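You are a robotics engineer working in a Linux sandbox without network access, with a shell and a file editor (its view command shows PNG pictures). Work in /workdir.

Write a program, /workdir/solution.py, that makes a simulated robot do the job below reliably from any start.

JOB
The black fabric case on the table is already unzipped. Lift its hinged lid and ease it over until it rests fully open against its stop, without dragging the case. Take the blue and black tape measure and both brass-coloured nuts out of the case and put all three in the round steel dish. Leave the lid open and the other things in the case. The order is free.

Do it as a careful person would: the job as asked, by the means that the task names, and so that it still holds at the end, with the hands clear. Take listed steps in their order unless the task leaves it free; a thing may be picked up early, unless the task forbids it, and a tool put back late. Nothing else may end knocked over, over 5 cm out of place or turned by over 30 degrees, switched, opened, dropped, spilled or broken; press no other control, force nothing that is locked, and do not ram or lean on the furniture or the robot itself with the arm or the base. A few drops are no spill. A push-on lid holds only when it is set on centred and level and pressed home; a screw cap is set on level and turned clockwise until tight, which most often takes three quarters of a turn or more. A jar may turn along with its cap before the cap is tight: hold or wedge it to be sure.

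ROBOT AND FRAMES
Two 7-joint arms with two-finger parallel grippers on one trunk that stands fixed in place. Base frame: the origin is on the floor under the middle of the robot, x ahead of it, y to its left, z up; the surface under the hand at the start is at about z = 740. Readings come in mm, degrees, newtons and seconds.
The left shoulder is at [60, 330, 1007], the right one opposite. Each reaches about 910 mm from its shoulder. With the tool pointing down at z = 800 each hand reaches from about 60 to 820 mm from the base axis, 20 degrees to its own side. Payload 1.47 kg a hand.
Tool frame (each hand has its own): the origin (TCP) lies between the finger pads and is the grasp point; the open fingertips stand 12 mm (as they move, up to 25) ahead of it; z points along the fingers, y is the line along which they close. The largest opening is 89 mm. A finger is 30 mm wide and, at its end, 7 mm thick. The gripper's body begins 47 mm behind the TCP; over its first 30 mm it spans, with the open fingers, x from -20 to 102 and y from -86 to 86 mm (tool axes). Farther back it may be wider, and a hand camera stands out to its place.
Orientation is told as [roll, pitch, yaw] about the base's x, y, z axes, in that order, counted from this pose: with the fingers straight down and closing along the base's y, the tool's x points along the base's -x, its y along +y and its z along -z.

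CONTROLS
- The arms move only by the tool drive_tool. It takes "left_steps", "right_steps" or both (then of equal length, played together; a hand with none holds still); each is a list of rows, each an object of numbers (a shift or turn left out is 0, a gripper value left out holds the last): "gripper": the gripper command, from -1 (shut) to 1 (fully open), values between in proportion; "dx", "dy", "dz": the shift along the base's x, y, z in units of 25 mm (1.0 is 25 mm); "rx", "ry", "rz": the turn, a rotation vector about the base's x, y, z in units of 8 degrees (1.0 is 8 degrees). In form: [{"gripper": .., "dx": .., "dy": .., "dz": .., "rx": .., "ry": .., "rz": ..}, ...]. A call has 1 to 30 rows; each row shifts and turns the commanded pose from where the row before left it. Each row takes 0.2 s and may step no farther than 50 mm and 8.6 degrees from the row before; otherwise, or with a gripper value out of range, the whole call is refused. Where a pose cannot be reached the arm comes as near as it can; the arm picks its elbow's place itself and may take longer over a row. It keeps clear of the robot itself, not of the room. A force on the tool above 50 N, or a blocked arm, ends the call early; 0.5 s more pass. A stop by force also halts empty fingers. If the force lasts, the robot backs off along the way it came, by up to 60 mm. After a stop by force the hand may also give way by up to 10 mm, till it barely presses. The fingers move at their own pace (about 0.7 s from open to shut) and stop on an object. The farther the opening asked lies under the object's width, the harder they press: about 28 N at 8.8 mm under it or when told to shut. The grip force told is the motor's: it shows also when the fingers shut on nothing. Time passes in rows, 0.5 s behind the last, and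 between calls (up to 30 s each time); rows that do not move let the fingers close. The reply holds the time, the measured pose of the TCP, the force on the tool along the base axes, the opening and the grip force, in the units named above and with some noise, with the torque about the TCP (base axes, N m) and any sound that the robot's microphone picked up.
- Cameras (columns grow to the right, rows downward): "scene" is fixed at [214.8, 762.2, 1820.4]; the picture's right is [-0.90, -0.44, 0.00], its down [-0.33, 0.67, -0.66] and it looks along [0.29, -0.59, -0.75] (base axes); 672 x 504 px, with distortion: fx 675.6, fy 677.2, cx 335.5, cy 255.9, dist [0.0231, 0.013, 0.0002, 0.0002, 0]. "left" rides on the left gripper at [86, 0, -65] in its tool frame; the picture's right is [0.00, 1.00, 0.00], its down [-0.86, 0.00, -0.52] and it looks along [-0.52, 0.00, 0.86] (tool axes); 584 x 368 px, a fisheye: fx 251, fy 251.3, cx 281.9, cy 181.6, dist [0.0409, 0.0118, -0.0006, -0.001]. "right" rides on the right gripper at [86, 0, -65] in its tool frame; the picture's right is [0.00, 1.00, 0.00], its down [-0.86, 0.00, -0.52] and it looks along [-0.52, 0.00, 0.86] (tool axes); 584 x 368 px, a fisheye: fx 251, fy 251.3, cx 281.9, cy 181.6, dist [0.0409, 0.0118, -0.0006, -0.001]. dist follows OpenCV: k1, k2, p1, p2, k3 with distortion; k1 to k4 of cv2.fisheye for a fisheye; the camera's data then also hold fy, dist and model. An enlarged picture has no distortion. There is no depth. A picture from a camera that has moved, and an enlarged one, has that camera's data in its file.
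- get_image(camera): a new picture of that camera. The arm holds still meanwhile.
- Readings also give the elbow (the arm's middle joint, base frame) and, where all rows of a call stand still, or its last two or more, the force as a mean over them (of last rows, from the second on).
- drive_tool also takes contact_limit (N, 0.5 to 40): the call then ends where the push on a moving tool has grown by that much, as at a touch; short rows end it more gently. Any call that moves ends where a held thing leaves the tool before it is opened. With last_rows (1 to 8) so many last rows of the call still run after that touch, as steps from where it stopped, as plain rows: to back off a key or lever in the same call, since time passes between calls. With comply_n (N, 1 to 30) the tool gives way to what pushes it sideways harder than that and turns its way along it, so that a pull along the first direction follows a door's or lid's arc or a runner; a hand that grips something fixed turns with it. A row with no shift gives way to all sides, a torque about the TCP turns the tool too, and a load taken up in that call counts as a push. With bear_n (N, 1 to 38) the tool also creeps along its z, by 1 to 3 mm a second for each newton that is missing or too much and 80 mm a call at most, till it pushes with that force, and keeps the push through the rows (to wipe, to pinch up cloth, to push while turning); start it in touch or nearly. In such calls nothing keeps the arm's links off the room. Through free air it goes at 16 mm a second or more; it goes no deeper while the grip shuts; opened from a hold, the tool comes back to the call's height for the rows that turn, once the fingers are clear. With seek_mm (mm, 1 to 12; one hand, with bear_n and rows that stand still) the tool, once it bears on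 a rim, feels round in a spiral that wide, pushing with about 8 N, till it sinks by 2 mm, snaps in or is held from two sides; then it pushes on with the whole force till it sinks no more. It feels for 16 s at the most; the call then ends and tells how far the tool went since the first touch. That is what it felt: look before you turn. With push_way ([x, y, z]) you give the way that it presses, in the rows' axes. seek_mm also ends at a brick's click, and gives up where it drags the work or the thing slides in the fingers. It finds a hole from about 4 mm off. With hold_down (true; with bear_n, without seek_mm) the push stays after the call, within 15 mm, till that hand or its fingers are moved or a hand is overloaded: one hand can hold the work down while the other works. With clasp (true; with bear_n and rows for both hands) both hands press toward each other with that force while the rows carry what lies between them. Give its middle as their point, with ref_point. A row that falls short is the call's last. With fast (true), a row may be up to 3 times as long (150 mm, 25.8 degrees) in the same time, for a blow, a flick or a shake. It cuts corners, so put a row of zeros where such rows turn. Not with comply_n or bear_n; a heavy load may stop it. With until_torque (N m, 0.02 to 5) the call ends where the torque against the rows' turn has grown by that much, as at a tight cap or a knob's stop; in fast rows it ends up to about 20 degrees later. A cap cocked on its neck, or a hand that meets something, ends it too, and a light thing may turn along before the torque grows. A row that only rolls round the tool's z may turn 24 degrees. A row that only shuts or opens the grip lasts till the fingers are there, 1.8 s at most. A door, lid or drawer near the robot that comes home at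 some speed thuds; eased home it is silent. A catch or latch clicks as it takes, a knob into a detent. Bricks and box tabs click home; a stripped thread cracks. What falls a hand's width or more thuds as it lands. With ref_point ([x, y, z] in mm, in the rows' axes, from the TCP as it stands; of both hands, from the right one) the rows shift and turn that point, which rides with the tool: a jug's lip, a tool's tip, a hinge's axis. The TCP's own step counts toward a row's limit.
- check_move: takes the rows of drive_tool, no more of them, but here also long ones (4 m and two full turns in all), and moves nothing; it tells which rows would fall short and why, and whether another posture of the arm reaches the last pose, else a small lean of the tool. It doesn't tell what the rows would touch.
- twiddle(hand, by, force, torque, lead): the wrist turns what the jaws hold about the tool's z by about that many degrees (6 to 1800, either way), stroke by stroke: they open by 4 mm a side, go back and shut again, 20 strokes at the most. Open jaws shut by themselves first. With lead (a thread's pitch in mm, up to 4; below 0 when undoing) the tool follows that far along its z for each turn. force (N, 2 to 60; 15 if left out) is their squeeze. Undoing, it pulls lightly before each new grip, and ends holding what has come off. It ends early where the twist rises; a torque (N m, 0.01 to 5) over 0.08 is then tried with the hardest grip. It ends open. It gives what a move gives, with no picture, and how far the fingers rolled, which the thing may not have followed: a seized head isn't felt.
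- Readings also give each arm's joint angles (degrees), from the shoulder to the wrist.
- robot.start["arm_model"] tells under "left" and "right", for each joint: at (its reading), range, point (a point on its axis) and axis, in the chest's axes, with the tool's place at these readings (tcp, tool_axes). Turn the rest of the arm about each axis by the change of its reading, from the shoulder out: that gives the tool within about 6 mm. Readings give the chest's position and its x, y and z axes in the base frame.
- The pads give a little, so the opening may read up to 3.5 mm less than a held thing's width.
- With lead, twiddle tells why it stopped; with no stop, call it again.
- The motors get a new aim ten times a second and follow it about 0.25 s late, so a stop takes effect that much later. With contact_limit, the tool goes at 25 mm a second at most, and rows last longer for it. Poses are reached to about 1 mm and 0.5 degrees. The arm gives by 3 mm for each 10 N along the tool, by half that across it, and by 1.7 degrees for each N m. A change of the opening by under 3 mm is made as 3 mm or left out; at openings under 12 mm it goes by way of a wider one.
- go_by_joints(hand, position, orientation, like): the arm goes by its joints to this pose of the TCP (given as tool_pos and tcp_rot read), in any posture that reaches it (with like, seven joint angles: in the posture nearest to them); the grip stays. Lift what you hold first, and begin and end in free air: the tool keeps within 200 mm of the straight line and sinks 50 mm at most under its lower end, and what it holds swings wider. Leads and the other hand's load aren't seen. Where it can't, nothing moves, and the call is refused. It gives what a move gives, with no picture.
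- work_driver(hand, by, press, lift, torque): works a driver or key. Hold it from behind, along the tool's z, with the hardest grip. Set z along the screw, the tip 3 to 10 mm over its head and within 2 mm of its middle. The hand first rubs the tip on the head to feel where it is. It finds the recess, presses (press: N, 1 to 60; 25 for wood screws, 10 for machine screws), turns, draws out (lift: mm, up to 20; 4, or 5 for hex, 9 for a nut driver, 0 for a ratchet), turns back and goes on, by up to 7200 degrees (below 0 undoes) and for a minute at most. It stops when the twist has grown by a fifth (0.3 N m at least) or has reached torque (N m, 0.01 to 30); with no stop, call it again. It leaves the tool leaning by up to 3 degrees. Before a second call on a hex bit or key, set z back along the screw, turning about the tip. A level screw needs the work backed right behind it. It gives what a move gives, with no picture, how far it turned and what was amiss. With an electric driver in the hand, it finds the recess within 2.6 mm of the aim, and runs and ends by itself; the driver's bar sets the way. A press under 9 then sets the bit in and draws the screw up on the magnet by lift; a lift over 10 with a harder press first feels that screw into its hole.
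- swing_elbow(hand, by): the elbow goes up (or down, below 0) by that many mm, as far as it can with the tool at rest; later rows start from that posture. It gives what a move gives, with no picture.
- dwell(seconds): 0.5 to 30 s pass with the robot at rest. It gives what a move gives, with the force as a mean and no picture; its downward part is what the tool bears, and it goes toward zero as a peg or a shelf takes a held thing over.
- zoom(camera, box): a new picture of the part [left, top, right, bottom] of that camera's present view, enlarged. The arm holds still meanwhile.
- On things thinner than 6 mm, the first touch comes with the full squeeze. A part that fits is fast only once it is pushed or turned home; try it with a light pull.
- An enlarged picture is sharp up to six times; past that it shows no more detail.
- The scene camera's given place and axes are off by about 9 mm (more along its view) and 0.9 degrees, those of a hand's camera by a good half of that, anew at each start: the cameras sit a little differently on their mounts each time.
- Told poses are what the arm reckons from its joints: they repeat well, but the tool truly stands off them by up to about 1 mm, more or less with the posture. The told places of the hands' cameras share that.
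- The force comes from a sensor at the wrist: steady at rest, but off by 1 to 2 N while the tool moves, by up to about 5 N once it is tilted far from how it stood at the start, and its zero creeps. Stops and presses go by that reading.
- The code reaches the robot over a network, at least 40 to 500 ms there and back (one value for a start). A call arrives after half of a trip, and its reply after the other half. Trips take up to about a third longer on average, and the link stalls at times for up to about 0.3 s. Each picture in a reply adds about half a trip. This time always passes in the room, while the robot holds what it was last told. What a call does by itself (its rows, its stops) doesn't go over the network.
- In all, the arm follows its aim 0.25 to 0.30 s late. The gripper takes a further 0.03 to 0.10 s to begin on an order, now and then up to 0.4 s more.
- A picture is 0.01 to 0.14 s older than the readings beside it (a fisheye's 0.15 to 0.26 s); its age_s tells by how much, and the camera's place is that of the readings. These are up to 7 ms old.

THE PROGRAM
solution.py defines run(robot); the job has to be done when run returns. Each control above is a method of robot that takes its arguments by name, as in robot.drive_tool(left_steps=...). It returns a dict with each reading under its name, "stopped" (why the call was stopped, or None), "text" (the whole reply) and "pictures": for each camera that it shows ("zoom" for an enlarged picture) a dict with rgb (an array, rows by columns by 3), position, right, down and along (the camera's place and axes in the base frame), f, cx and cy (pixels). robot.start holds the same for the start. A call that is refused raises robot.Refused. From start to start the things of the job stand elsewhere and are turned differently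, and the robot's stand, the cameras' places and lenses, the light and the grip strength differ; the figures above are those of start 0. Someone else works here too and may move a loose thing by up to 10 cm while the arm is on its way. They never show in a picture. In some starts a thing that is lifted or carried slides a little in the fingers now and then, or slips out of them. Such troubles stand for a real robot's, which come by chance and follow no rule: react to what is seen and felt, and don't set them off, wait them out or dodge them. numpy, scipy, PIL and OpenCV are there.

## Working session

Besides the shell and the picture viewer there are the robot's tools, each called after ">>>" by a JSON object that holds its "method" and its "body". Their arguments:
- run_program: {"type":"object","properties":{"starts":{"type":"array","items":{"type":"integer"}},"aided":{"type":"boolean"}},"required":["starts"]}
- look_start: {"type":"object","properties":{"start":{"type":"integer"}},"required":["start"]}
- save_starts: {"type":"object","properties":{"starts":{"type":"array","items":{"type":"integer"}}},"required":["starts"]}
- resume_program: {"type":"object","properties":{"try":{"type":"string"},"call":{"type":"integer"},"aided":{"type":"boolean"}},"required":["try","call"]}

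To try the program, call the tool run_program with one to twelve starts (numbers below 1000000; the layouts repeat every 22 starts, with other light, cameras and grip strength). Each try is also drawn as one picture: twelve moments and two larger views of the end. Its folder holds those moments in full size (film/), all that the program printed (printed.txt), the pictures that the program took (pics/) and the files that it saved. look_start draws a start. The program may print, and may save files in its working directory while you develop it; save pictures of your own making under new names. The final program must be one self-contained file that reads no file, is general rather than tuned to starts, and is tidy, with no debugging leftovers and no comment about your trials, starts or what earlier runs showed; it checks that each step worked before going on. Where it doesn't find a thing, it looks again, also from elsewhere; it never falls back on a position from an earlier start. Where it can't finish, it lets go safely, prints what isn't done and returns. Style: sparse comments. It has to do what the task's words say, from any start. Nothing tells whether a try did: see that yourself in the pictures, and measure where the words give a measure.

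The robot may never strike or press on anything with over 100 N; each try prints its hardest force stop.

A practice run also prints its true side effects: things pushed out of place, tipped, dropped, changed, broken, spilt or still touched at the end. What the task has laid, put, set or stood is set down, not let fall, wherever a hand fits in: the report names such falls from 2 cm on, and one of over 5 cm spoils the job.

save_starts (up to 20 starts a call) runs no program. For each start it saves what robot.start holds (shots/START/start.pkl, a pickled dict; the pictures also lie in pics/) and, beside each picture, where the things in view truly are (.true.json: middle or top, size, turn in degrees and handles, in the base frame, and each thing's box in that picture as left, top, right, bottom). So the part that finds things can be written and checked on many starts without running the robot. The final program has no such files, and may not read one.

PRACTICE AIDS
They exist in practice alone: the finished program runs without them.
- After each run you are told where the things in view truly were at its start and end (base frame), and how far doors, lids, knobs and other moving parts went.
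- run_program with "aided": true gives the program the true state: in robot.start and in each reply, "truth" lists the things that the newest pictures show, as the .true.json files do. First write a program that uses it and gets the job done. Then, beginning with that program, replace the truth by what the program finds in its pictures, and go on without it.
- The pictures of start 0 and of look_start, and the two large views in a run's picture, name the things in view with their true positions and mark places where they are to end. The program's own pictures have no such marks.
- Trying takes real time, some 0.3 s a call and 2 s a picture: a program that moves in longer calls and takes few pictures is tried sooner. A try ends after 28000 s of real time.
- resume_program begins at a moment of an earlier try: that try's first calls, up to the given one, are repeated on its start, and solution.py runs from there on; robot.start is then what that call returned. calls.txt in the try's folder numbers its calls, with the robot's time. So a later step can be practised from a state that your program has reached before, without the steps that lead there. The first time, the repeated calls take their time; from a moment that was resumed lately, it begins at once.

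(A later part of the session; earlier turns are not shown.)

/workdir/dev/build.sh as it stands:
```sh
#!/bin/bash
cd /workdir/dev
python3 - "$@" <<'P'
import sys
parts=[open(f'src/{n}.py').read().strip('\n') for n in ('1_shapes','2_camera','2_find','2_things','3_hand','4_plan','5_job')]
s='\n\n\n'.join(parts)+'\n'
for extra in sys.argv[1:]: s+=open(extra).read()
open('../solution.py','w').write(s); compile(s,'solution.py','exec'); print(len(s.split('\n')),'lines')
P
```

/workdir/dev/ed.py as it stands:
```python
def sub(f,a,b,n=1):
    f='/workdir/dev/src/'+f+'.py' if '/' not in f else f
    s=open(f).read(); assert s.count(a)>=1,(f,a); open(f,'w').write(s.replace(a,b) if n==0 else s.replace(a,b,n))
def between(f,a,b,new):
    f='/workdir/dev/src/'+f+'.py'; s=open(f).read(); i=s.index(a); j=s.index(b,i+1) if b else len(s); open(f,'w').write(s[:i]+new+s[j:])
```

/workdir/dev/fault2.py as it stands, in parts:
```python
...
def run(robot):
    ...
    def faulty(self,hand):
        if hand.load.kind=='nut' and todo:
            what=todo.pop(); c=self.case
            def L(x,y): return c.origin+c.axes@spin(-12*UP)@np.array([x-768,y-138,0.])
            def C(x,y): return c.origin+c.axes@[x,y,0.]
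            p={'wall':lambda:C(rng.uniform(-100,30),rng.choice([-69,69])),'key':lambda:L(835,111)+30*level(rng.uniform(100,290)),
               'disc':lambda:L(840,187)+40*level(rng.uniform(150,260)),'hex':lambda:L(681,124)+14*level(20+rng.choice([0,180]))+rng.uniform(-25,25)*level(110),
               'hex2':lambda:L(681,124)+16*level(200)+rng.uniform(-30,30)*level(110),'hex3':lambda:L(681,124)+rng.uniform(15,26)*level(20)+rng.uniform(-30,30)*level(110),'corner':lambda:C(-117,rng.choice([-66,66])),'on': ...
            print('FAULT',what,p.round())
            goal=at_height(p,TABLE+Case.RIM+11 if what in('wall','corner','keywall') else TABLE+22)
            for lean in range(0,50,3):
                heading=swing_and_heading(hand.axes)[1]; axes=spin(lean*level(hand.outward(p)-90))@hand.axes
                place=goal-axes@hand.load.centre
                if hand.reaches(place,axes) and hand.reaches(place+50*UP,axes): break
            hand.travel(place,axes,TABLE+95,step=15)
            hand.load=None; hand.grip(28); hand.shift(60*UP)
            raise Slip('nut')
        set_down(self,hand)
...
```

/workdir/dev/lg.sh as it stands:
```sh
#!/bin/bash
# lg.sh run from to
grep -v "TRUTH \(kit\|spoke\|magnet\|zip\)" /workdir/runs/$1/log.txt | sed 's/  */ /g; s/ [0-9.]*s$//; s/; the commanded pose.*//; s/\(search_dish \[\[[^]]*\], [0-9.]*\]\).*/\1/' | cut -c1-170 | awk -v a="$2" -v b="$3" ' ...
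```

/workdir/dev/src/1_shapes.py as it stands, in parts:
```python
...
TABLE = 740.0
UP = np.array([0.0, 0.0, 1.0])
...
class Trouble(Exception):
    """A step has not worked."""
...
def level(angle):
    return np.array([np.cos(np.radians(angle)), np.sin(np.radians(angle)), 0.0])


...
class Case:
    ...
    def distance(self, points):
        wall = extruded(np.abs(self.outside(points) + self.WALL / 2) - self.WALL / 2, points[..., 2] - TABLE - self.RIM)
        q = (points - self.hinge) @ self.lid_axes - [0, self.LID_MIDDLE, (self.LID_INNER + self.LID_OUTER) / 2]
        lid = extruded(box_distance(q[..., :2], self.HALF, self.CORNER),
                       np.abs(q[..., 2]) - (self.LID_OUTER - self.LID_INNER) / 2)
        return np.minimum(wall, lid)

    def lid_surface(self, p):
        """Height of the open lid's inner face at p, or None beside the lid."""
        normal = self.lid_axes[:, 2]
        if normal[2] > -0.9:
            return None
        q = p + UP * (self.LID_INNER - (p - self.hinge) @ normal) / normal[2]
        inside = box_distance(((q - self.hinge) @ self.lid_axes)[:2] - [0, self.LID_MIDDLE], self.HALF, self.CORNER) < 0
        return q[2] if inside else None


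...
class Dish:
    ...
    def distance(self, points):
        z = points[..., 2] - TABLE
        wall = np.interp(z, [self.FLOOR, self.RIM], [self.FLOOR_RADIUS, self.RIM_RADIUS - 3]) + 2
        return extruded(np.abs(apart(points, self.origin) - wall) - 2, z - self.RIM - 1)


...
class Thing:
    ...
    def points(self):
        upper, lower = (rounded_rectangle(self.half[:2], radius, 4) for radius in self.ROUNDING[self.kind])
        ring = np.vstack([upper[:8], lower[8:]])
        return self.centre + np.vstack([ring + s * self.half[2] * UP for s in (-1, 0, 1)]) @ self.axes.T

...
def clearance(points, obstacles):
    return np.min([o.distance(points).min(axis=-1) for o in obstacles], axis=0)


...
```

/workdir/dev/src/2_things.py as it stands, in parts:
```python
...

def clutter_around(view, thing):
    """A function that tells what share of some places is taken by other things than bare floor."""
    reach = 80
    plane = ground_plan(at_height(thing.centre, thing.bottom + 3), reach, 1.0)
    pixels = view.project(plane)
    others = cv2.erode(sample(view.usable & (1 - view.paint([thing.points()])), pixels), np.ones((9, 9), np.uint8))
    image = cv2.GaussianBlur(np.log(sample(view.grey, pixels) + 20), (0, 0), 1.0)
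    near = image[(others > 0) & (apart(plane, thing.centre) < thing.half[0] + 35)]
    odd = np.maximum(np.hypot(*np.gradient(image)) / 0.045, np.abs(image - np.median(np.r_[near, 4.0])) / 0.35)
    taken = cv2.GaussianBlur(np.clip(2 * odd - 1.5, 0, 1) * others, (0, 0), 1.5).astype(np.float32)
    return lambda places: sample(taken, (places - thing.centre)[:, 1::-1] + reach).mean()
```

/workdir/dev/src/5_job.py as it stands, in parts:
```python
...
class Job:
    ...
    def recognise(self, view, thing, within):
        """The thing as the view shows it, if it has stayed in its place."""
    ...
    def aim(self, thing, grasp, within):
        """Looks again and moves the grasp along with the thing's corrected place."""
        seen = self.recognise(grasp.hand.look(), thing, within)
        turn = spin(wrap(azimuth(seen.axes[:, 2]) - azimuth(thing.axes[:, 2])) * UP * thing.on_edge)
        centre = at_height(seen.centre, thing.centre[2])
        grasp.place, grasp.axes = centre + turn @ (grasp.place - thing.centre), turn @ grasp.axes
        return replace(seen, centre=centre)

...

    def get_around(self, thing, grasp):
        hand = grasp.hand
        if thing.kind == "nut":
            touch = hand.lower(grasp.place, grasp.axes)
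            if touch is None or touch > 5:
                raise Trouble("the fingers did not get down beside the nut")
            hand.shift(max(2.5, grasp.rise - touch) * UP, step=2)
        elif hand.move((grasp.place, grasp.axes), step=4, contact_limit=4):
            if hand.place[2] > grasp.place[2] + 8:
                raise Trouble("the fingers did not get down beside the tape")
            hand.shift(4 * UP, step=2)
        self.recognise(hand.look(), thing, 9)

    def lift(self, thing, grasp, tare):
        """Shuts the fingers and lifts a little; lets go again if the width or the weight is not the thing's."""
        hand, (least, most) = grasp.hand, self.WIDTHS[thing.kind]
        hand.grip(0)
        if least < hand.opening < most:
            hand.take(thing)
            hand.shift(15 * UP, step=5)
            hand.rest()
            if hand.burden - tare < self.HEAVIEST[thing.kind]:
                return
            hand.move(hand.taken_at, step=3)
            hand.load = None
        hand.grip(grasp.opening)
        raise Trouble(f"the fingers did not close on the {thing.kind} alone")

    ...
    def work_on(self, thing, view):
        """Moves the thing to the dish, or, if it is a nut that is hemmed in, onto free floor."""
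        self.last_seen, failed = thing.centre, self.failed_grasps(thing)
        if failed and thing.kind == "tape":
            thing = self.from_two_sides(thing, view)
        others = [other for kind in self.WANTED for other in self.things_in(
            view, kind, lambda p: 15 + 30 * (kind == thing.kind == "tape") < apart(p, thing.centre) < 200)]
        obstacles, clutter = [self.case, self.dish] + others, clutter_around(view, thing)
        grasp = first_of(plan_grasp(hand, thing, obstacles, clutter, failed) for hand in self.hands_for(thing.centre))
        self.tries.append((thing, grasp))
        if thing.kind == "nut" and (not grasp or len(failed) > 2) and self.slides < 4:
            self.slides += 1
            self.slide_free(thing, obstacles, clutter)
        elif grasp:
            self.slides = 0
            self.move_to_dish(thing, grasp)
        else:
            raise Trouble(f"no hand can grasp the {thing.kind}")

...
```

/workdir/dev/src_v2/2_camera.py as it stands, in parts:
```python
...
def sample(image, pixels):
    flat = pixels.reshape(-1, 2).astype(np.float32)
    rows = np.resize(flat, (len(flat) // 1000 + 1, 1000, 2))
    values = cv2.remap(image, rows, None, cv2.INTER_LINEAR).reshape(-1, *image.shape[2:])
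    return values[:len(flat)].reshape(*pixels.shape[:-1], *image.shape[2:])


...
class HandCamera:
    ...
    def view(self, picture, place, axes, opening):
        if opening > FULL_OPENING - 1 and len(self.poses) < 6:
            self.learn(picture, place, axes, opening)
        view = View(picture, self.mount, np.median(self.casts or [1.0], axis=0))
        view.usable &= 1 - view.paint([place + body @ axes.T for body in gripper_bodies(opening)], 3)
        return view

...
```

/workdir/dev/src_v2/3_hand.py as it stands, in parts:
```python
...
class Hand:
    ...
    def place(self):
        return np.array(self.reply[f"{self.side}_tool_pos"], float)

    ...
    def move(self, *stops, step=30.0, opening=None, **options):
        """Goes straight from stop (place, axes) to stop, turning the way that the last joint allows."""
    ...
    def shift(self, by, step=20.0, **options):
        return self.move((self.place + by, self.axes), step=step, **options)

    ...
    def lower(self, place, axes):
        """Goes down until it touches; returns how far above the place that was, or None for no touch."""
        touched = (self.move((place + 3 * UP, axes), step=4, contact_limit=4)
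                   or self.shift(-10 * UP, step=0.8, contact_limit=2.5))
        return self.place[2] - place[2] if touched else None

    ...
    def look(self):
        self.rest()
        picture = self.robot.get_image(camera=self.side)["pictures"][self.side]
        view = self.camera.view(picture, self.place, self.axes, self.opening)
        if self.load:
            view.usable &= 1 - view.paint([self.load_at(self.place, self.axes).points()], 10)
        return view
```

```bash
cd /workdir/dev; python3 - <<'P'
from ed import *
sub('2_things','''def clutter_around(view, thing):
    """A function that tells what share of some places is taken by other things than bare floor."""''','''def clutter_around(view, thing, known):
    """A function that tells what share of some places shows neither bare floor nor a known thing."""''')
sub('2_things','''    image = cv2.GaussianBlur(np.log(sample(view.grey''','''    others &= clearance(plane[:, :, None], known) > 5
    image = cv2.GaussianBlur(np.log(sample(view.grey''')
sub('5_job','''        obstacles, clutter = [self.case, self.dish] + others, clutter_around(view, thing)
''','''        obstacles = [self.case, self.dish] + others
        clutter = clutter_around(view, thing, obstacles)
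''')
sub('5_job','''        seen = self.recognise(grasp.hand.look(), thing, within)
''','''        view = grasp.hand.look()
        if thing.kind == "nut" and self.case.hides(thing, view.place):
            return thing
        seen = self.recognise(view, thing, within)
''')
sub('1_shapes','''    def lid_surface(self, p):''','''    def hides(self, thing, eye):
        return self.distance(np.linspace(thing.points(), eye, 50)[1:]).min() < 0

    def lid_surface(self, p):''')
between('5_job','    def get_around(','    def lift(','''    def get_around(self, thing, grasp):
        hand = grasp.hand
        if thing.kind == "nut":
            touch = hand.lower(grasp.place, grasp.axes)
            if touch is None or touch > 5:
                raise Trouble("the fingers did not get down beside the nut")
            hand.shift(max(2.5, grasp.rise - touch) * UP, step=2)
            return
        if hand.move((grasp.place, grasp.axes), step=4, contact_limit=4):
            if hand.place[2] > grasp.place[2] + 8:
                raise Trouble("the fingers did not get down beside the tape")
            hand.shift(4 * UP, step=2)
        self.recognise(hand.look(), thing, 9)

''')
P
sed -i 's/\[.wall.,.key.,.disc.,.hex.,.corner.,.hex2.,.hex3.\]/["wall","out","out2","hex","corner","hex2","out3"]/' fault2.py
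python3 - <<'P'
from ed import *
sub('/workdir/dev/fault2.py',"'corner':lambda","'out':lambda:C(-139-rng.uniform(12,20),rng.uniform(-50,50)),'out2':lambda:C(-139-rng.uniform(20,35),rng.uniform(-70,70)),'out3':lambda:self.dish.origin+rng.uniform(78,95)*level(rng.uniform(-60,60)),'corner':lambda")
sub('/workdir/dev/fault2.py',"if what in('wall','corner','keywall') else","if what in('wall','corner','keywall','out','out2') else TABLE+52 if what=='out3' else")
P
./build.sh rec.py fault2.py
```

```text
1676 lines
```

>>> {"method": "run_program", "body": {"starts": [52,53,54,55,56,57], "aided": true}}

```text
start 52: the program ran to its end; ended at 481 s after 340 calls; force stops 0; side effects: none; picture: runs/018_start52/film.png
truly, at the start (base frame, mm): case lid middle [776.0, 98.0, 845.0], turned to 49.6 degrees (shut 0.0, open 170.0); tape measure middle [785.0, 139.0, 776.0], turned 10.0 degrees; parts dish middle [509.0, 107.0, 761.0], turned 96.0 degrees; axle nut middle [755.0, 176.0, 748.0], turned -90.0 degrees; axle nut middle [761.0, 100.0, 748.0], turned -70.0 degrees; plus key middle [616.0, 346.0, 785.0], slid to -0.0 (shut 0.0, open 2.0); power key middle [603.0, 344.0, 771.0], slid to -0.0 (shut 0.0, open 2.0); minus key middle [590.0, 342.0, 757.0], slid to -0.0 (shut 0.0, open 2.0); handlebar display middle [633.0, 319.0, 767.0], turned -90.0 degrees
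truly, at the end (base frame, mm): case lid middle [806.0, -40.0, 774.0], turned to 170.0 degrees (shut 0.0, open 170.0); tape measure middle [483.0, 122.0, 798.0], turned -49.0 degrees; parts dish middle [505.0, 111.0, 761.0], turned 86.0 degrees; axle nut middle [517.0, 133.0, 759.0], turned 10.0 degrees; axle nut middle [543.0, 98.0, 759.0], turned -127.0 degrees; plus key middle [616.0, 346.0, 785.0], slid to -0.0 (shut 0.0, open 2.0); power key middle [603.0, 344.0, 771.0], slid to -0.0 (shut 0.0, open 2.0); minus key middle [590.0, 342.0, 757.0], slid to -0.0 (shut 0.0, open 2.0); display lead middle [623.0, 439.0, 752.0]; handlebar display middle [633.0, 319.0, 767.0], turned -90.0 degrees
truly, parts that move: case lid turns from 0 (shut) to 170 (open) degrees: 49.6 at the start, 49.6 to 170 on the way, 170 at the end; plus key slides from 0 (shut) to 2 (open) mm: -0 at the start, -0 to -0 on the way, -0 at the end; power key slides from 0 (shut) to 2 (open) mm: -0 at the start, -0 to -0 on the way, -0 at the end; minus key slides from 0 (shut) to 2 (open) mm: -0 at the start, -0 to -0 on the way, -0 at the end; left clamp screw turns from 0 (shut) to 360 (open) degrees: 0 at the start, 0 to 0 on the way, 0 at the end; throttle grip turns from 0 (shut) to 65 (open) degrees: -0 at the start, -0 to -0 on the way, -0 at the end; right clamp screw turns from 0 (shut) to 360 (open) degrees: -0 at the start, -0 to -0 on the way, -0 at the end; zip slider slides from 0 (shut) to 197 (open) mm: 197 at the start, 197 to 197 on the way, 197 at the end
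FAULT out2 [608.  80. 740.]
the nut slipped out of the fingers
FAULT wall [679. 191. 740.]
the nut slipped out of the fingers
FAULT out [605. 134. 740.]
the nut slipped out of the fingers
FAULT hex [668. 114. 740.]
the nut slipped out of the fingers
the nut is not where it was
Done: the lid is open and all three things are in the dish.

start 53: the program ran to its end; ended at 508 s after 266 calls; force stops 0; side effects: none; picture: runs/018_start53/film.png
truly, at the start (base frame, mm): case lid middle [776.0, 99.0, 845.0], turned to 49.6 degrees (shut 0.0, open 170.0); tape measure middle [785.0, 140.0, 776.0], turned 10.0 degrees; parts dish middle [430.0, 116.0, 761.0], turned 18.0 degrees; axle nut middle [755.0, 176.0, 748.0], turned -90.0 degrees; axle nut middle [761.0, 101.0, 748.0], turned -70.0 degrees
truly, at the end (base frame, mm): case lid middle [806.0, -39.0, 774.0], turned to 170.0 degrees (shut 0.0, open 170.0); tape measure middle [415.0, 95.0, 787.0], turned -30.0 degrees; parts dish middle [430.0, 116.0, 761.0], turned 18.0 degrees; axle nut middle [424.0, 156.0, 759.0], turned -179.0 degrees; axle nut middle [462.0, 131.0, 764.0], turned -165.0 degrees; plus key middle [616.0, 346.0, 785.0], slid to -0.0 (shut 0.0, open 2.0); power key middle [603.0, 344.0, 771.0], slid to -0.0 (shut 0.0, open 2.0); minus key middle [590.0, 343.0, 757.0], slid to -0.0 (shut 0.0, open 2.0); display lead middle [623.0, 439.0, 752.0]; handlebar display middle [633.0, 319.0, 767.0], turned -90.0 degrees
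truly, parts that move: case lid turns from 0 (shut) to 170 (open) degrees: 49.6 at the start, 49.6 to 170 on the way, 170 at the end; minus key slides from 0 (shut) to 2 (open) mm: -0 at the start, -0 to -0 on the way, -0 at the end; power key slides from 0 (shut) to 2 (open) mm: -0 at the start, -0 to -0 on the way, -0 at the end; plus key slides from 0 (shut) to 2 (open) mm: -0 at the start, -0 to -0 on the way, -0 at the end; zip slider slides from 0 (shut) to 197 (open) mm: 197 at the start, 197 to 197 on the way, 197 at the end; right clamp screw turns from 0 (shut) to 360 (open) degrees: -0 at the start, -0 to -0 on the way, -0 at the end; right clamp band turns from 0 (shut) to 15 (open) degrees: 0 at the start, 0 to 0 on the way, 0 at the end; left clamp screw turns from 0 (shut) to 360 (open) degrees: 0 at the start, 0 to 0 on the way, 0 at the end
FAULT hex2 [675. 100. 740.]
the nut slipped out of the fingers
FAULT out [623.  98. 740.]
the nut slipped out of the fingers
FAULT out3 [517. 149. 740.]
the nut slipped out of the fingers
FAULT wall [786.  75. 740.]
the nut slipped out of the fingers
the fingers did not close on the nut alone
Done: the lid is open and all three things are in the dish.

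start 54: the program ran to its end; ended at 508 s after 298 calls; force stops 0; side effects: none; picture: runs/018_start54/film.png
truly, at the start (base frame, mm): case lid middle [726.0, 99.0, 845.0], turned to 49.6 degrees (shut 0.0, open 170.0); tape measure middle [735.0, 140.0, 776.0], turned 10.0 degrees; parts dish middle [282.0, 58.0, 761.0], turned 103.0 degrees; axle nut middle [705.0, 176.0, 748.0], turned -90.0 degrees; axle nut middle [711.0, 101.0, 748.0], turned -70.0 degrees; handlebar display middle [583.0, 319.0, 767.0], turned -90.0 degrees; kit hex key middle [640.0, 121.0, 745.0], turned -70.0 degrees; display lead middle [573.0, 439.0, 752.0]
truly, at the end (base frame, mm): case lid middle [756.0, -39.0, 774.0], turned to 170.0 degrees (shut 0.0, open 170.0); tape measure middle [260.0, 39.0, 787.0], turned -51.0 degrees; parts dish middle [282.0, 58.0, 761.0], turned 103.0 degrees; axle nut middle [322.0, 57.0, 759.0], turned -125.0 degrees; axle nut middle [290.0, 92.0, 764.0], turned 174.0 degrees; plus key middle [566.0, 346.0, 785.0], slid to -0.0 (shut 0.0, open 2.0); power key middle [553.0, 344.0, 771.0], slid to -0.0 (shut 0.0, open 2.0); minus key middle [540.0, 343.0, 757.0], slid to -0.0 (shut 0.0, open 2.0); display lead middle [573.0, 439.0, 752.0]; handlebar display middle [583.0, 319.0, 767.0], turned -90.0 degrees; throttle grip middle [654.0, 431.0, 760.0], turned to -0.0 degrees (shut 0.0, open 65.0)
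truly, parts that move: case lid turns from 0 (shut) to 170 (open) degrees: 49.6 at the start, 49.6 to 170 on the way, 170 at the end; minus key slides from 0 (shut) to 2 (open) mm: -0 at the start, -0 to -0 on the way, -0 at the end; power key slides from 0 (shut) to 2 (open) mm: -0 at the start, -0 to -0 on the way, -0 at the end; plus key slides from 0 (shut) to 2 (open) mm: -0 at the start, -0 to -0 on the way, -0 at the end; right clamp screw turns from 0 (shut) to 360 (open) degrees: -0 at the start, -0 to -0 on the way, -0 at the end; zip slider slides from 0 (shut) to 197 (open) mm: 197 at the start, 197 to 197 on the way, 197 at the end; right clamp band turns from 0 (shut) to 15 (open) degrees: 0 at the start, 0 to 0 on the way, 0 at the end; throttle grip turns from 0 (shut) to 65 (open) degrees: -0 at the start, -0 to -0 on the way, -0 at the end
the nut is not where it was
FAULT out2 [554. 106. 740.]
the nut slipped out of the fingers
FAULT corner [617.  51. 740.]
the nut slipped out of the fingers
FAULT out [578.  60. 740.]
the nut slipped out of the fingers
FAULT hex2 [622. 110. 740.]
the nut slipped out of the fingers
the fingers did not close on the nut alone
Done: the lid is open and all three things are in the dish.

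start 55: the program ran to its end; ended at 591 s after 331 calls; force stops 0; side effects: none; picture: runs/018_start55/film.png
truly, at the start (base frame, mm): case lid middle [726.0, 99.0, 845.0], turned to 49.6 degrees (shut 0.0, open 170.0); tape measure middle [735.0, 140.0, 776.0], turned 10.0 degrees; parts dish middle [348.0, 226.0, 761.0], turned 73.0 degrees; axle nut middle [705.0, 176.0, 748.0], turned -90.0 degrees; axle nut middle [711.0, 101.0, 748.0], turned -70.0 degrees; plus key middle [566.0, 346.0, 785.0], slid to -0.0 (shut 0.0, open 2.0); power key middle [553.0, 344.0, 771.0], slid to -0.0 (shut 0.0, open 2.0); minus key middle [540.0, 343.0, 757.0], slid to -0.0 (shut 0.0, open 2.0); handlebar display middle [583.0, 319.0, 767.0], turned -90.0 degrees; display lead middle [573.0, 439.0, 752.0]
truly, at the end (base frame, mm): case lid middle [743.0, -22.0, 774.0], turned to 170.0 degrees (shut 0.0, open 170.0); tape measure middle [326.0, 231.0, 787.0], turned -26.0 degrees; parts dish middle [346.0, 224.0, 761.0], turned 69.0 degrees; axle nut middle [368.0, 255.0, 759.0], turned 54.0 degrees; axle nut middle [371.0, 215.0, 759.0], turned -141.0 degrees; plus key middle [566.0, 346.0, 785.0], slid to -0.0 (shut 0.0, open 2.0); power key middle [553.0, 344.0, 771.0], slid to -0.0 (shut 0.0, open 2.0); minus key middle [540.0, 343.0, 757.0], slid to -0.0 (shut 0.0, open 2.0); display lead middle [573.0, 439.0, 752.0]; handlebar display middle [583.0, 319.0, 767.0], turned -90.0 degrees; throttle grip middle [654.0, 431.0, 760.0], turned to -0.0 degrees (shut 0.0, open 65.0)
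truly, parts that move: case lid turns from 0 (shut) to 170 (open) degrees: 49.6 at the start, 49.6 to 170 on the way, 170 at the end; plus key slides from 0 (shut) to 2 (open) mm: -0 at the start, -0 to -0 on the way, -0 at the end; power key slides from 0 (shut) to 2 (open) mm: -0 at the start, -0 to -0 on the way, -0 at the end; minus key slides from 0 (shut) to 2 (open) mm: -0 at the start, -0 to -0 on the way, -0 at the end; right clamp screw turns from 0 (shut) to 360 (open) degrees: -0 at the start, -0 to -0 on the way, -0 at the end; zip slider slides from 0 (shut) to 197 (open) mm: 197 at the start, 197 to 197 on the way, 197 at the end; right clamp band turns from 0 (shut) to 15 (open) degrees: 0 at the start, 0 to 0 on the way, 0 at the end; throttle grip turns from 0 (shut) to 65 (open) degrees: -0 at the start, -0 to -0 on the way, -0 at the end
the nut is not where it was
FAULT wall [659.  59. 740.]
the nut slipped out of the fingers
FAULT out [575.  96. 740.]
the nut slipped out of the fingers
FAULT hex2 [615. 135. 740.]
the nut slipped out of the fingers
FAULT corner [621.  54. 740.]
the nut slipped out of the fingers
the fingers did not get down beside the nut
the fingers did not get down beside the nut
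Done: the lid is open and all three things are in the dish.

start 56: the program ran to its end; ended at 596 s after 345 calls; force stops 0; side effects: none; picture: runs/018_start56/film.png
truly, at the start (base frame, mm): case lid middle [776.0, 99.0, 845.0], turned to 49.6 degrees (shut 0.0, open 170.0); tape measure middle [785.0, 140.0, 776.0], turned 10.0 degrees; parts dish middle [366.0, 28.0, 761.0], turned -18.0 degrees; axle nut middle [755.0, 176.0, 748.0], turned -90.0 degrees; axle nut middle [761.0, 101.0, 748.0], turned -70.0 degrees
truly, at the end (base frame, mm): case lid middle [806.0, -40.0, 774.0], turned to 170.0 degrees (shut 0.0, open 170.0); tape measure middle [359.0, 13.0, 787.0], turned -52.0 degrees; parts dish middle [381.0, 29.0, 761.0], turned 5.0 degrees; axle nut middle [417.0, 31.0, 759.0], turned 117.0 degrees; axle nut middle [388.0, 64.0, 759.0], turned 34.0 degrees; plus key middle [616.0, 346.0, 785.0], slid to -0.0 (shut 0.0, open 2.0); power key middle [603.0, 344.0, 771.0], slid to -0.0 (shut 0.0, open 2.0); minus key middle [590.0, 343.0, 757.0], slid to -0.0 (shut 0.0, open 2.0); display lead middle [623.0, 439.0, 752.0]; handlebar display middle [633.0, 319.0, 767.0], turned -90.0 degrees
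truly, parts that move: case lid turns from 0 (shut) to 170 (open) degrees: 49.6 at the start, 49.6 to 170 on the way, 170 at the end; minus key slides from 0 (shut) to 2 (open) mm: -0 at the start, -0 to -0 on the way, -0 at the end; power key slides from 0 (shut) to 2 (open) mm: -0 at the start, -0 to -0 on the way, -0 at the end; plus key slides from 0 (shut) to 2 (open) mm: -0 at the start, -0 to -0 on the way, -0 at the end; zip slider slides from 0 (shut) to 197 (open) mm: 197 at the start, 197 to 197 on the way, 197 at the end; right clamp screw turns from 0 (shut) to 360 (open) degrees: -0 at the start, -0 to -0 on the way, -0 at the end; right clamp band turns from 0 (shut) to 15 (open) degrees: 0 at the start, 0 to 0 on the way, 0 at the end; left clamp screw turns from 0 (shut) to 360 (open) degrees: 0 at the start, 0 to 0 on the way, 0 at the end
FAULT out3 [420.  88. 740.]
the nut slipped out of the fingers
FAULT out2 [599. 143. 740.]
the nut slipped out of the fingers
FAULT wall [775.  71. 740.]
the nut slipped out of the fingers
FAULT corner [667.  51. 740.]
the nut slipped out of the fingers
the nut is not where it was
the fingers did not close on the nut alone
the nut is not where it was
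Done: the lid is open and all three things are in the dish.

start 57: the program ran to its end; ended at 403 s after 232 calls; force stops 0; side effects: none; picture: runs/018_start57/film.png
truly, at the start (base frame, mm): case lid middle [776.0, 98.0, 845.0], turned to 49.6 degrees (shut 0.0, open 170.0); tape measure middle [785.0, 139.0, 776.0], turned 10.0 degrees; parts dish middle [412.0, -7.0, 761.0], turned 14.0 degrees; axle nut middle [755.0, 176.0, 748.0], turned -90.0 degrees; axle nut middle [761.0, 100.0, 748.0], turned -70.0 degrees
truly, at the end (base frame, mm): case lid middle [807.0, -40.0, 774.0], turned to 170.0 degrees (shut 0.0, open 170.0); tape measure middle [394.0, -25.0, 787.0], turned -44.0 degrees; parts dish middle [412.0, -7.0, 761.0], turned 14.0 degrees; axle nut middle [433.0, 3.0, 759.0], turned -78.0 degrees; axle nut middle [415.0, 35.0, 759.0], turned -149.0 degrees; plus key middle [616.0, 346.0, 785.0], slid to -0.0 (shut 0.0, open 2.0); power key middle [603.0, 344.0, 771.0], slid to -0.0 (shut 0.0, open 2.0); minus key middle [590.0, 342.0, 757.0], slid to -0.0 (shut 0.0, open 2.0); display lead middle [623.0, 439.0, 752.0]; handlebar display middle [633.0, 319.0, 767.0], turned -90.0 degrees
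truly, parts that move: case lid turns from 0 (shut) to 170 (open) degrees: 49.6 at the start, 49.6 to 170 on the way, 170 at the end; plus key slides from 0 (shut) to 2 (open) mm: -0 at the start, -0 to -0 on the way, -0 at the end; power key slides from 0 (shut) to 2 (open) mm: -0 at the start, -0 to -0 on the way, -0 at the end; minus key slides from 0 (shut) to 2 (open) mm: -0 at the start, -0 to -0 on the way, -0 at the end; right clamp screw turns from 0 (shut) to 360 (open) degrees: -0 at the start, -0 to -0 on the way, -0 at the end; zip slider slides from 0 (shut) to 197 (open) mm: 197 at the start, 197 to 197 on the way, 197 at the end; left clamp screw turns from 0 (shut) to 360 (open) degrees: 0 at the start, 0 to 0 on the way, 0 at the end; cut-off lever turns from 0 (shut) to 26 (open) degrees: -0 at the start, -0 to -0 on the way, -0 at the end
FAULT out2 [589. 164. 740.]
the nut slipped out of the fingers
FAULT hex2 [659. 142. 740.]
the nut slipped out of the fingers
FAULT wall [708. 198. 740.]
the nut slipped out of the fingers
FAULT hex [673. 110. 740.]
the nut slipped out of the fingers
the nut is not where it was
Done: the lid is open and all three things are in the dish.
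```

```bash
cd /workdir/dev; cat > tl.sh <<'P'
#!/bin/bash
grep "TRUTH \(axle\|tape\|parts\|zip\)\|SAY\|^.slide_free\] \|plan_slide\|plan_press\|plan_grasp\|plan_set\|lower\|PIC" ../runs/$1/log.txt | grep -v TOUCH | sed 's/  */ /g; s/ [0-9.]*s$//; s/ q\[.*//; s/\] \[[^]]*\] F/] F/' | cut -c1-100 | awk -v a="$2" -v b="$3" '/^ PIC /{n=$2; pic=$0; next} n>=a && n<=b {if(pic!="")print pic; pic=""; print}'
P
chmod +x tl.sh; for n in 52 55 56; do echo == $n; grep -n "TRUTH \(tape\|parts\|zip\)\|FAULT" ../runs/018_start$n/log.txt | sed 's/  */ /g'; done
```

```text
== 52
7: TRUTH tape measure [785.0, 139.0, 776.0] 10.0 1 [743.0, 810.0]
8: TRUTH parts dish [509.0, 107.0, 761.0] 96.0 0 [740.0, 782.0]
12: TRUTH zip case [768.0, 138.0, 754.0] -78.0 0 [740.0, 768.0]
68: TRUTH tape measure [470.0, 123.0, 835.0] -27.0 0 [802.0, 869.0]
76: TRUTH tape measure [459.0, 131.0, 909.0] -27.0 4 [873.0, 945.0]
142: TRUTH tape measure [485.0, 114.0, 798.0] -39.0 27 [752.0, 844.0]
165:SAY FAULT out2 [608. 80. 740.]
229:SAY FAULT wall [679. 191. 740.]
256:SAY FAULT out [605. 134. 740.]
326:SAY FAULT hex [668. 114. 740.]
411: TRUTH tape measure [486.0, 123.0, 802.0] -49.0 28 [754.0, 849.0]
412: TRUTH parts dish [507.0, 112.0, 764.0] 87.0 4 [736.0, 791.0]
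421: TRUTH tape measure [483.0, 122.0, 798.0] -48.0 26 [752.0, 844.0]
422: TRUTH parts dish [505.0, 112.0, 761.0] 86.0 0 [740.0, 782.0]
== 55
7: TRUTH tape measure [735.0, 140.0, 776.0] 10.0 1 [743.0, 810.0]
8: TRUTH parts dish [348.0, 226.0, 761.0] 73.0 0 [740.0, 782.0]
18: TRUTH zip case [718.0, 138.0, 754.0] -78.0 0 [740.0, 768.0]
69: TRUTH tape measure [314.0, 242.0, 835.0] -19.0 0 [801.0, 868.0]
78: TRUTH tape measure [285.0, 251.0, 919.0] -19.0 6 [881.0, 956.0]
130: TRUTH tape measure [328.0, 230.0, 787.0] -27.0 1 [754.0, 821.0]
131: TRUTH parts dish [346.0, 224.0, 761.0] 69.0 0 [740.0, 782.0]
170:SAY FAULT wall [659. 59. 740.]
194:SAY FAULT out [575. 96. 740.]
220:SAY FAULT hex2 [615. 135. 740.]
246:SAY FAULT corner [621. 54. 740.]
280: TRUTH zip case [721.0, 146.0, 754.0] -80.0 0 [740.0, 768.0]
335: TRUTH zip case [722.0, 152.0, 754.0] -82.0 0 [740.0, 768.0]
362: TRUTH zip case [723.0, 159.0, 754.0] -84.0 0 [740.0, 768.0]
== 56
7: TRUTH tape measure [785.0, 140.0, 776.0] 10.0 1 [743.0, 810.0]
8: TRUTH parts dish [366.0, 28.0, 761.0] -18.0 0 [740.0, 782.0]
18: TRUTH zip case [768.0, 138.0, 754.0] -78.0 0 [740.0, 768.0]
68: TRUTH tape measure [340.0, 23.0, 835.0] -75.0 0 [802.0, 869.0]
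78: TRUTH tape measure [340.0, 22.0, 787.0] -75.0 1 [754.0, 821.0]
101:SAY FAULT out3 [420. 88. 740.]
149:SAY FAULT out2 [599. 143. 740.]
179:SAY FAULT wall [775. 71. 740.]
226:SAY FAULT corner [667. 51. 740.]
399: TRUTH tape measure [359.0, 13.0, 787.0] -52.0 1 [754.0, 821.0]
400: TRUTH parts dish [381.0, 29.0, 761.0] 5.0 0 [740.0, 782.0]
```

```bash
cd /workdir/dev; ls; wc -l src/*; ./lg.sh 018_start52 11 16; echo ------; ./lg.sh 018_start55 11 16
```

```text
a.txt
aided_job.py
aided_vision.py
b.txt
base.py
build.sh
c1.png
cam.py
data.py
ed.py
fault.py
fault2.py
kin.py
lg.sh
lib.py
m0.png
m1.png
m2.png
m2.py
m3.png
mont.py
mounts.pkl
mounts2.pkl
ov.py
rec.py
sl.sh
src
src_v1
src_v2
t_cal.py
t_carry.py
t_case.py
t_case2.py
t_cl2.py
t_clut.py
t_col.py
t_col2.py
t_dish.py
t_dish0.py
t_dish2.py
t_edge.py
t_edge2.py
t_fing.py
t_gt.py
t_lid.py
t_nut.py
t_ov.py
t_place.py
t_plan.py
t_slips.py
t_split.py
t_start.py
t_sweep.py
t_tape.py
t_tape0.py
t_two.py
t_y.py
t_y2.py
tab.py
tl.sh
v.png
view.py
  285 src/1_shapes.py
  212 src/2_camera.py
   88 src/2_find.py
  154 src/2_things.py
  157 src/3_hand.py
  246 src/4_plan.py
  438 src/5_job.py
 1580 total
 PIC 11 left set_down
 TRUTH tape measure [470.0, 123.0, 835.0] -27.0 0 [802.0, 869.0]
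 fit_dish Fit([508.2, 107.0] s1.00)
[set_down] t107.6 left [467.4, 127.1, 846.7] [0.2, 16.2, 153.8] F[-0.3, 0.4, -2.7] w31.8 q[144.9, 18.6, -0.4]
[set_down] t109.7 left [467.5, 126.5, 826.8] [0.1, 16.2, 153.8] F[0.0, 1.3, -2.5] w31.8 q[145.3, 15.0, -5.3] stopped in row 8 (left hand): TOUCH
 lower 28.70
[set_down] t110.8 left [467.3, 126.6, 846.1] [0.2, 16.2, 153.3] F[0.1, 0.9, -2.6] w31.8 q[144.9, 18.5, -1.5]
[set_down-take_stock] t112.0 left [454.8, 132.7, 920.0] [-0.2, 20.2, 153.2] F[0.0, 1.0, -2.2] w31.8 q[146.5, 27.3, 11.2]
 PIC 12 left set_down-take_stock
 TRUTH tape measure [459.0, 131.0, 909.0] -27.0 4 [873.0, 945.0]
 search_dish [[[507.3, 104.0], 0.64]
 fit_dish Fit([508.1, 106.5] s1.00)
 stock None []
 plan_set_down [[467.0, 126.1, 798.1], ..]
 plan_carry [[454.5, 132.6, 854.6], [454.5, 132.6, 846.1], [467.0, 126.1, 846.1]]
[set_down-carry] t114.9 left [454.9, 132.3, 854.4] [0.0, 16.4, 153.3] F[-0.3, 1.1, -2.5] w31.8 q[147.5, 19.4, 3.8]
[set_down-carry] t115.7 left [454.5, 133.1, 846.3] [0.3, 16.2, 153.7] F[-0.5, 0.7, -2.5] w31.8 q[147.7, 18.0, 2.1]
[set_down-carry] t116.6 left [466.6, 125.3, 845.2] [0.2, 16.2, 153.6] F[0.2, 1.3, -2.3] w31.8 q[144.9, 18.3, -0.7]
 PIC 13 left set_down
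 fit_dish Fit([508.4, 106.9] s1.00)
[set_down] t118.5 left [467.0, 127.0, 845.7] [0.2, 16.2, 153.6] F[-0.2, 0.6, -2.2] w31.8 q[145.0, 18.4, -0.9]
[set_down] t120.5 left [466.8, 127.1, 826.8] [-0.3, 16.4, 153.4] F[-0.2, 1.0, -2.9] w31.8 q[145.7, 14.5, -4.3] stopped in row 7 (left hand): TOUCH
 lower 28.70
[set_down] t121.7 left [468.2, 126.8, 845.3] [0.2, 16.1, 153.5] F[-0.3, 0.8, -2.9] w31.8 q[144.7, 18.5, -1.4]
[set_down-take_stock] t123.0 left [455.3, 132.9, 919.8] [-0.1, 20.2, 153.4] F[0.1, 1.1, -2.4] w31.8 q[146.6, 27.1, 10.4]
 PIC 14 left set_down-take_stock
 search_dish [[[508.1, 104.5], 0.64]
 fit_dish Fit([508.1, 106.7] s0.99)
 stock None []
 plan_set_down [[467.0, 126.2, 798.1], ..]
 plan_carry [[455.5, 132.8, 854.6], [455.5, 132.8, 846.1], [467.0, 126.2, 846.1]]
[set_down-carry] t125.8 left [455.2, 132.6, 854.5] [0.4, 16.4, 153.6] F[0.3, 0.5, -2.6] w31.8 q[147.5, 19.3, 2.7]
[set_down-carry] t126.7 left [456.2, 133.0, 846.4] [0.1, 16.1, 153.5] F[-0.2, 0.4, -2.5] w31.8 q[147.3, 18.4, 1.6]
[set_down-carry] t127.7 left [466.6, 125.2, 846.4] [0.0, 16.5, 153.5] F[-0.2, 1.2, -2.6] w31.8 q[145.1, 18.0, 0.1]
 PIC 15 left set_down
 fit_dish Fit([507.9, 106.9] s1.00)
[set_down] t129.7 left [466.8, 126.5, 845.6] [0.1, 16.5, 153.6] F[0.0, 1.1, -2.8] w31.8 q[145.3, 17.8, -0.4]
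[set_down] t131.9 left [466.9, 126.8, 826.5] [-0.3, 16.0, 153.4] F[0.2, 1.0, -2.4] w31.8 q[145.3, 15.1, -3.9] stopped in row 8 (left hand): TOUCH
 lower 28.40
[set_down] t132.9 left [467.1, 127.1, 846.3] [0.1, 16.4, 153.5] F[-0.4, 0.7, -2.5] w31.8 q[145.1, 18.1, -0.5]
[set_down-take_stock] t134.2 left [455.6, 132.6, 919.8] [0.4, 20.0, 153.6] F[0.2, 0.6, -3.1] w31.8 q[146.3, 27.4, 9.2]
 PIC 16 left set_down-take_stock
 search_dish [[[508.1, 104.7], 0.65]
 fit_dish Fit([508.4, 106.5] s1.00)
 stock None []
 plan_set_down [[467.4, 126.0, 798.1], ..]
 plan_carry [[455.7, 132.8, 854.6], [455.7, 132.8, 846.1], [467.4, 126.0, 846.1]]
[set_down-carry] t137.0 left [455.3, 132.7, 854.7] [-0.2, 16.5, 153.3] F[-0.4, 0.9, -2.6] w31.8 q[147.4, 19.4, 3.7]
[set_down-carry] t137.8 left [456.4, 132.3, 846.7] [0.3, 16.2, 154.0] F[0.1, 0.5, -2.4] w31.8 q[147.3, 18.2, 1.9]
[set_down-carry] t138.7 left [467.3, 126.2, 845.8] [0.2, 16.1, 153.5] F[-0.5, 0.9, -2.7] w31.8 q[144.8, 18.6, -1.2]
------
 PIC 11 left set_down
 TRUTH tape measure [314.0, 242.0, 835.0] -19.0 0 [801.0, 868.0]
 fit_dish Fit([350.2, 226.4] s1.00)
[set_down] t121.6 left [311.5, 240.2, 847.2] [0.0, 4.0, 160.8] F[0.1, -0.4, -2.5] w32.0 q[169.8, 40.3, 0.1]
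[set_down] t123.8 left [311.6, 240.6, 828.2] [0.1, 4.0, 160.8] F[-0.1, -0.7, -2.6] w32.0 q[171.1, 34.9, 0.1] stopped in row 7 (left hand): TOUCH
 lower 28.50
[set_down] t125.0 left [311.4, 240.6, 846.9] [0.1, 4.0, 160.8] F[0.0, -0.8, -2.8] w32.0 q[169.8, 40.2, 0.0]
[set_down-take_stock] t126.0 left [311.2, 240.6, 879.9] [0.1, 4.0, 160.8] F[-0.1, -0.8, -3.0] w32.0 q[166.8, 48.7, 0.0]
[set_down-take_stock] t127.2 left [284.4, 251.2, 931.1] [-0.1, 10.3, 160.7] F[0.0, -1.0, -3.0] w32.0 q[169.4, 61.3, -0.2]
 PIC 12 left set_down-take_stock
 TRUTH tape measure [285.0, 251.0, 919.0] -19.0 6 [881.0, 956.0]
 search_dish [[[348.7, 225.7], 0.64]
 fit_dish Fit([351.6, 227.0] s1.00)
 stock None []
 plan_set_down [[313.3, 241.2, 799.7], ..]
 plan_carry [[302.6, 269.9, 856.2], [302.6, 269.9, 847.7], [313.3, 241.2, 847.7]]
[set_down-carry] t131.3 left [303.1, 270.3, 856.9] [0.5, 4.3, 160.7] F[-0.1, -0.5, -2.6] w32.0 q[171.9, 45.2, -4.7]
[set_down-carry] t132.3 left [302.7, 268.9, 847.6] [0.0, 4.0, 160.2] F[0.0, -0.7, -2.8] w32.0 q[172.6, 42.9, -4.5]
[set_down-carry] t133.5 left [312.9, 241.0, 848.0] [0.3, 4.1, 160.7] F[-0.3, -0.6, -2.5] w32.0 q[169.6, 40.3, -0.4]
 PIC 13 left set_down
 fit_dish Fit([350.0, 226.3] s1.00)
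[set_down] t135.9 left [311.9, 241.0, 848.2] [0.3, 4.1, 160.7] F[-0.2, -0.6, -2.6] w32.0 q[169.8, 40.5, -0.4]
[set_down] t138.1 left [311.5, 240.4, 828.0] [0.3, 4.0, 160.7] F[-0.7, -0.7, 0.9] w32.0 q[171.2, 34.9, -0.4] stopped in row 7 (left hand): TOUCH
 lower 28.30
[set_down] t139.3 left [312.0, 241.0, 847.7] [0.3, 4.0, 160.7] F[-0.4, -0.7, -2.9] w32.0 q[169.7, 40.4, -0.4]
[set_down-take_stock] t140.3 left [312.1, 240.7, 879.8] [0.3, 4.1, 160.7] F[-0.1, -0.6, -2.5] w32.0 q[166.7, 48.6, -0.4]
[set_down-take_stock] t141.5 left [282.0, 251.2, 931.4] [-0.2, 9.8, 160.2] F[0.1, -0.5, -2.6] w32.0 q[169.2, 62.0, -0.4]
 PIC 14 left set_down-take_stock
 search_dish [[[349.6, 225.0], 0.59]
 fit_dish Fit([351.5, 227.1] s0.98)
 stock None []
 plan_set_down [[313.2, 241.3, 799.7], ..]
 plan_carry [[300.8, 271.2, 856.2], [300.8, 271.2, 847.7], [313.2, 241.3, 847.7]]
[set_down-carry] t144.8 left [300.7, 271.7, 856.3] [0.1, 4.4, 160.6] F[-0.5, -1.2, -2.7] w32.0 q[172.6, 45.3, -4.5]
[set_down-carry] t145.8 left [300.7, 271.2, 847.5] [0.2, 4.3, 160.6] F[0.0, -0.8, -2.7] w32.0 q[173.3, 42.9, -4.4]
[set_down-carry] t147.8 left [313.4, 241.2, 847.6] [0.4, 3.7, 160.6] F[0.0, -1.0, -2.7] w32.0 q[169.3, 40.5, -0.5]
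 PIC 15 left set_down
 fit_dish Fit([350.2, 226.2] s1.00)
[set_down] t150.2 left [311.8, 240.4, 847.1] [0.1, 4.1, 160.6] F[0.0, -0.8, -2.7] w32.0 q[169.8, 40.1, 0.0]
[set_down] t152.4 left [311.6, 239.9, 827.8] [0.1, 4.0, 160.6] F[0.2, -1.2, -0.8] w32.0 q[171.2, 34.8, 0.1] stopped in row 7 (left hand): TOUCH
 lower 28.10
[set_down] t153.8 left [312.2, 240.3, 847.4] [0.1, 4.3, 160.6] F[-0.1, -0.7, -2.7] w32.0 q[170.0, 39.9, -0.1]
[set_down-take_stock] t154.8 left [311.5, 240.6, 879.4] [0.1, 4.3, 160.6] F[0.1, -0.8, -2.9] w32.0 q[167.1, 48.3, -0.1]
[set_down-take_stock] t156.7 left [283.6, 251.1, 931.0] [-0.1, 10.1, 160.6] F[0.1, -0.8, -2.8] w32.0 q[169.3, 61.4, -0.1]
 PIC 16 left set_down-take_stock
 search_dish [[[349.5, 225.1], 0.63]
 fit_dish Fit([351.5, 227.1] s0.99)
 stock None []
 plan_set_down [[313.2, 241.2, 799.7], ..]
 plan_carry [[301.8, 270.3, 856.2], [301.8, 270.3, 847.7], [313.2, 241.2, 847.7]]
[set_down-carry] t160.1 left [301.4, 270.2, 856.4] [0.6, 4.1, 160.6] F[0.0, -0.8, -2.6] w32.0 q[172.1, 45.4, -4.6]
[set_down-carry] t161.1 left [301.3, 270.0, 847.1] [0.1, 3.9, 160.6] F[0.2, -1.0, -2.2] w32.0 q[172.8, 43.0, -4.2]
[set_down-carry] t162.3 left [314.0, 241.2, 847.5] [-0.2, 4.2, 160.6] F[-0.1, -0.7, -2.7] w32.0 q[169.6, 39.9, 0.1]
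```

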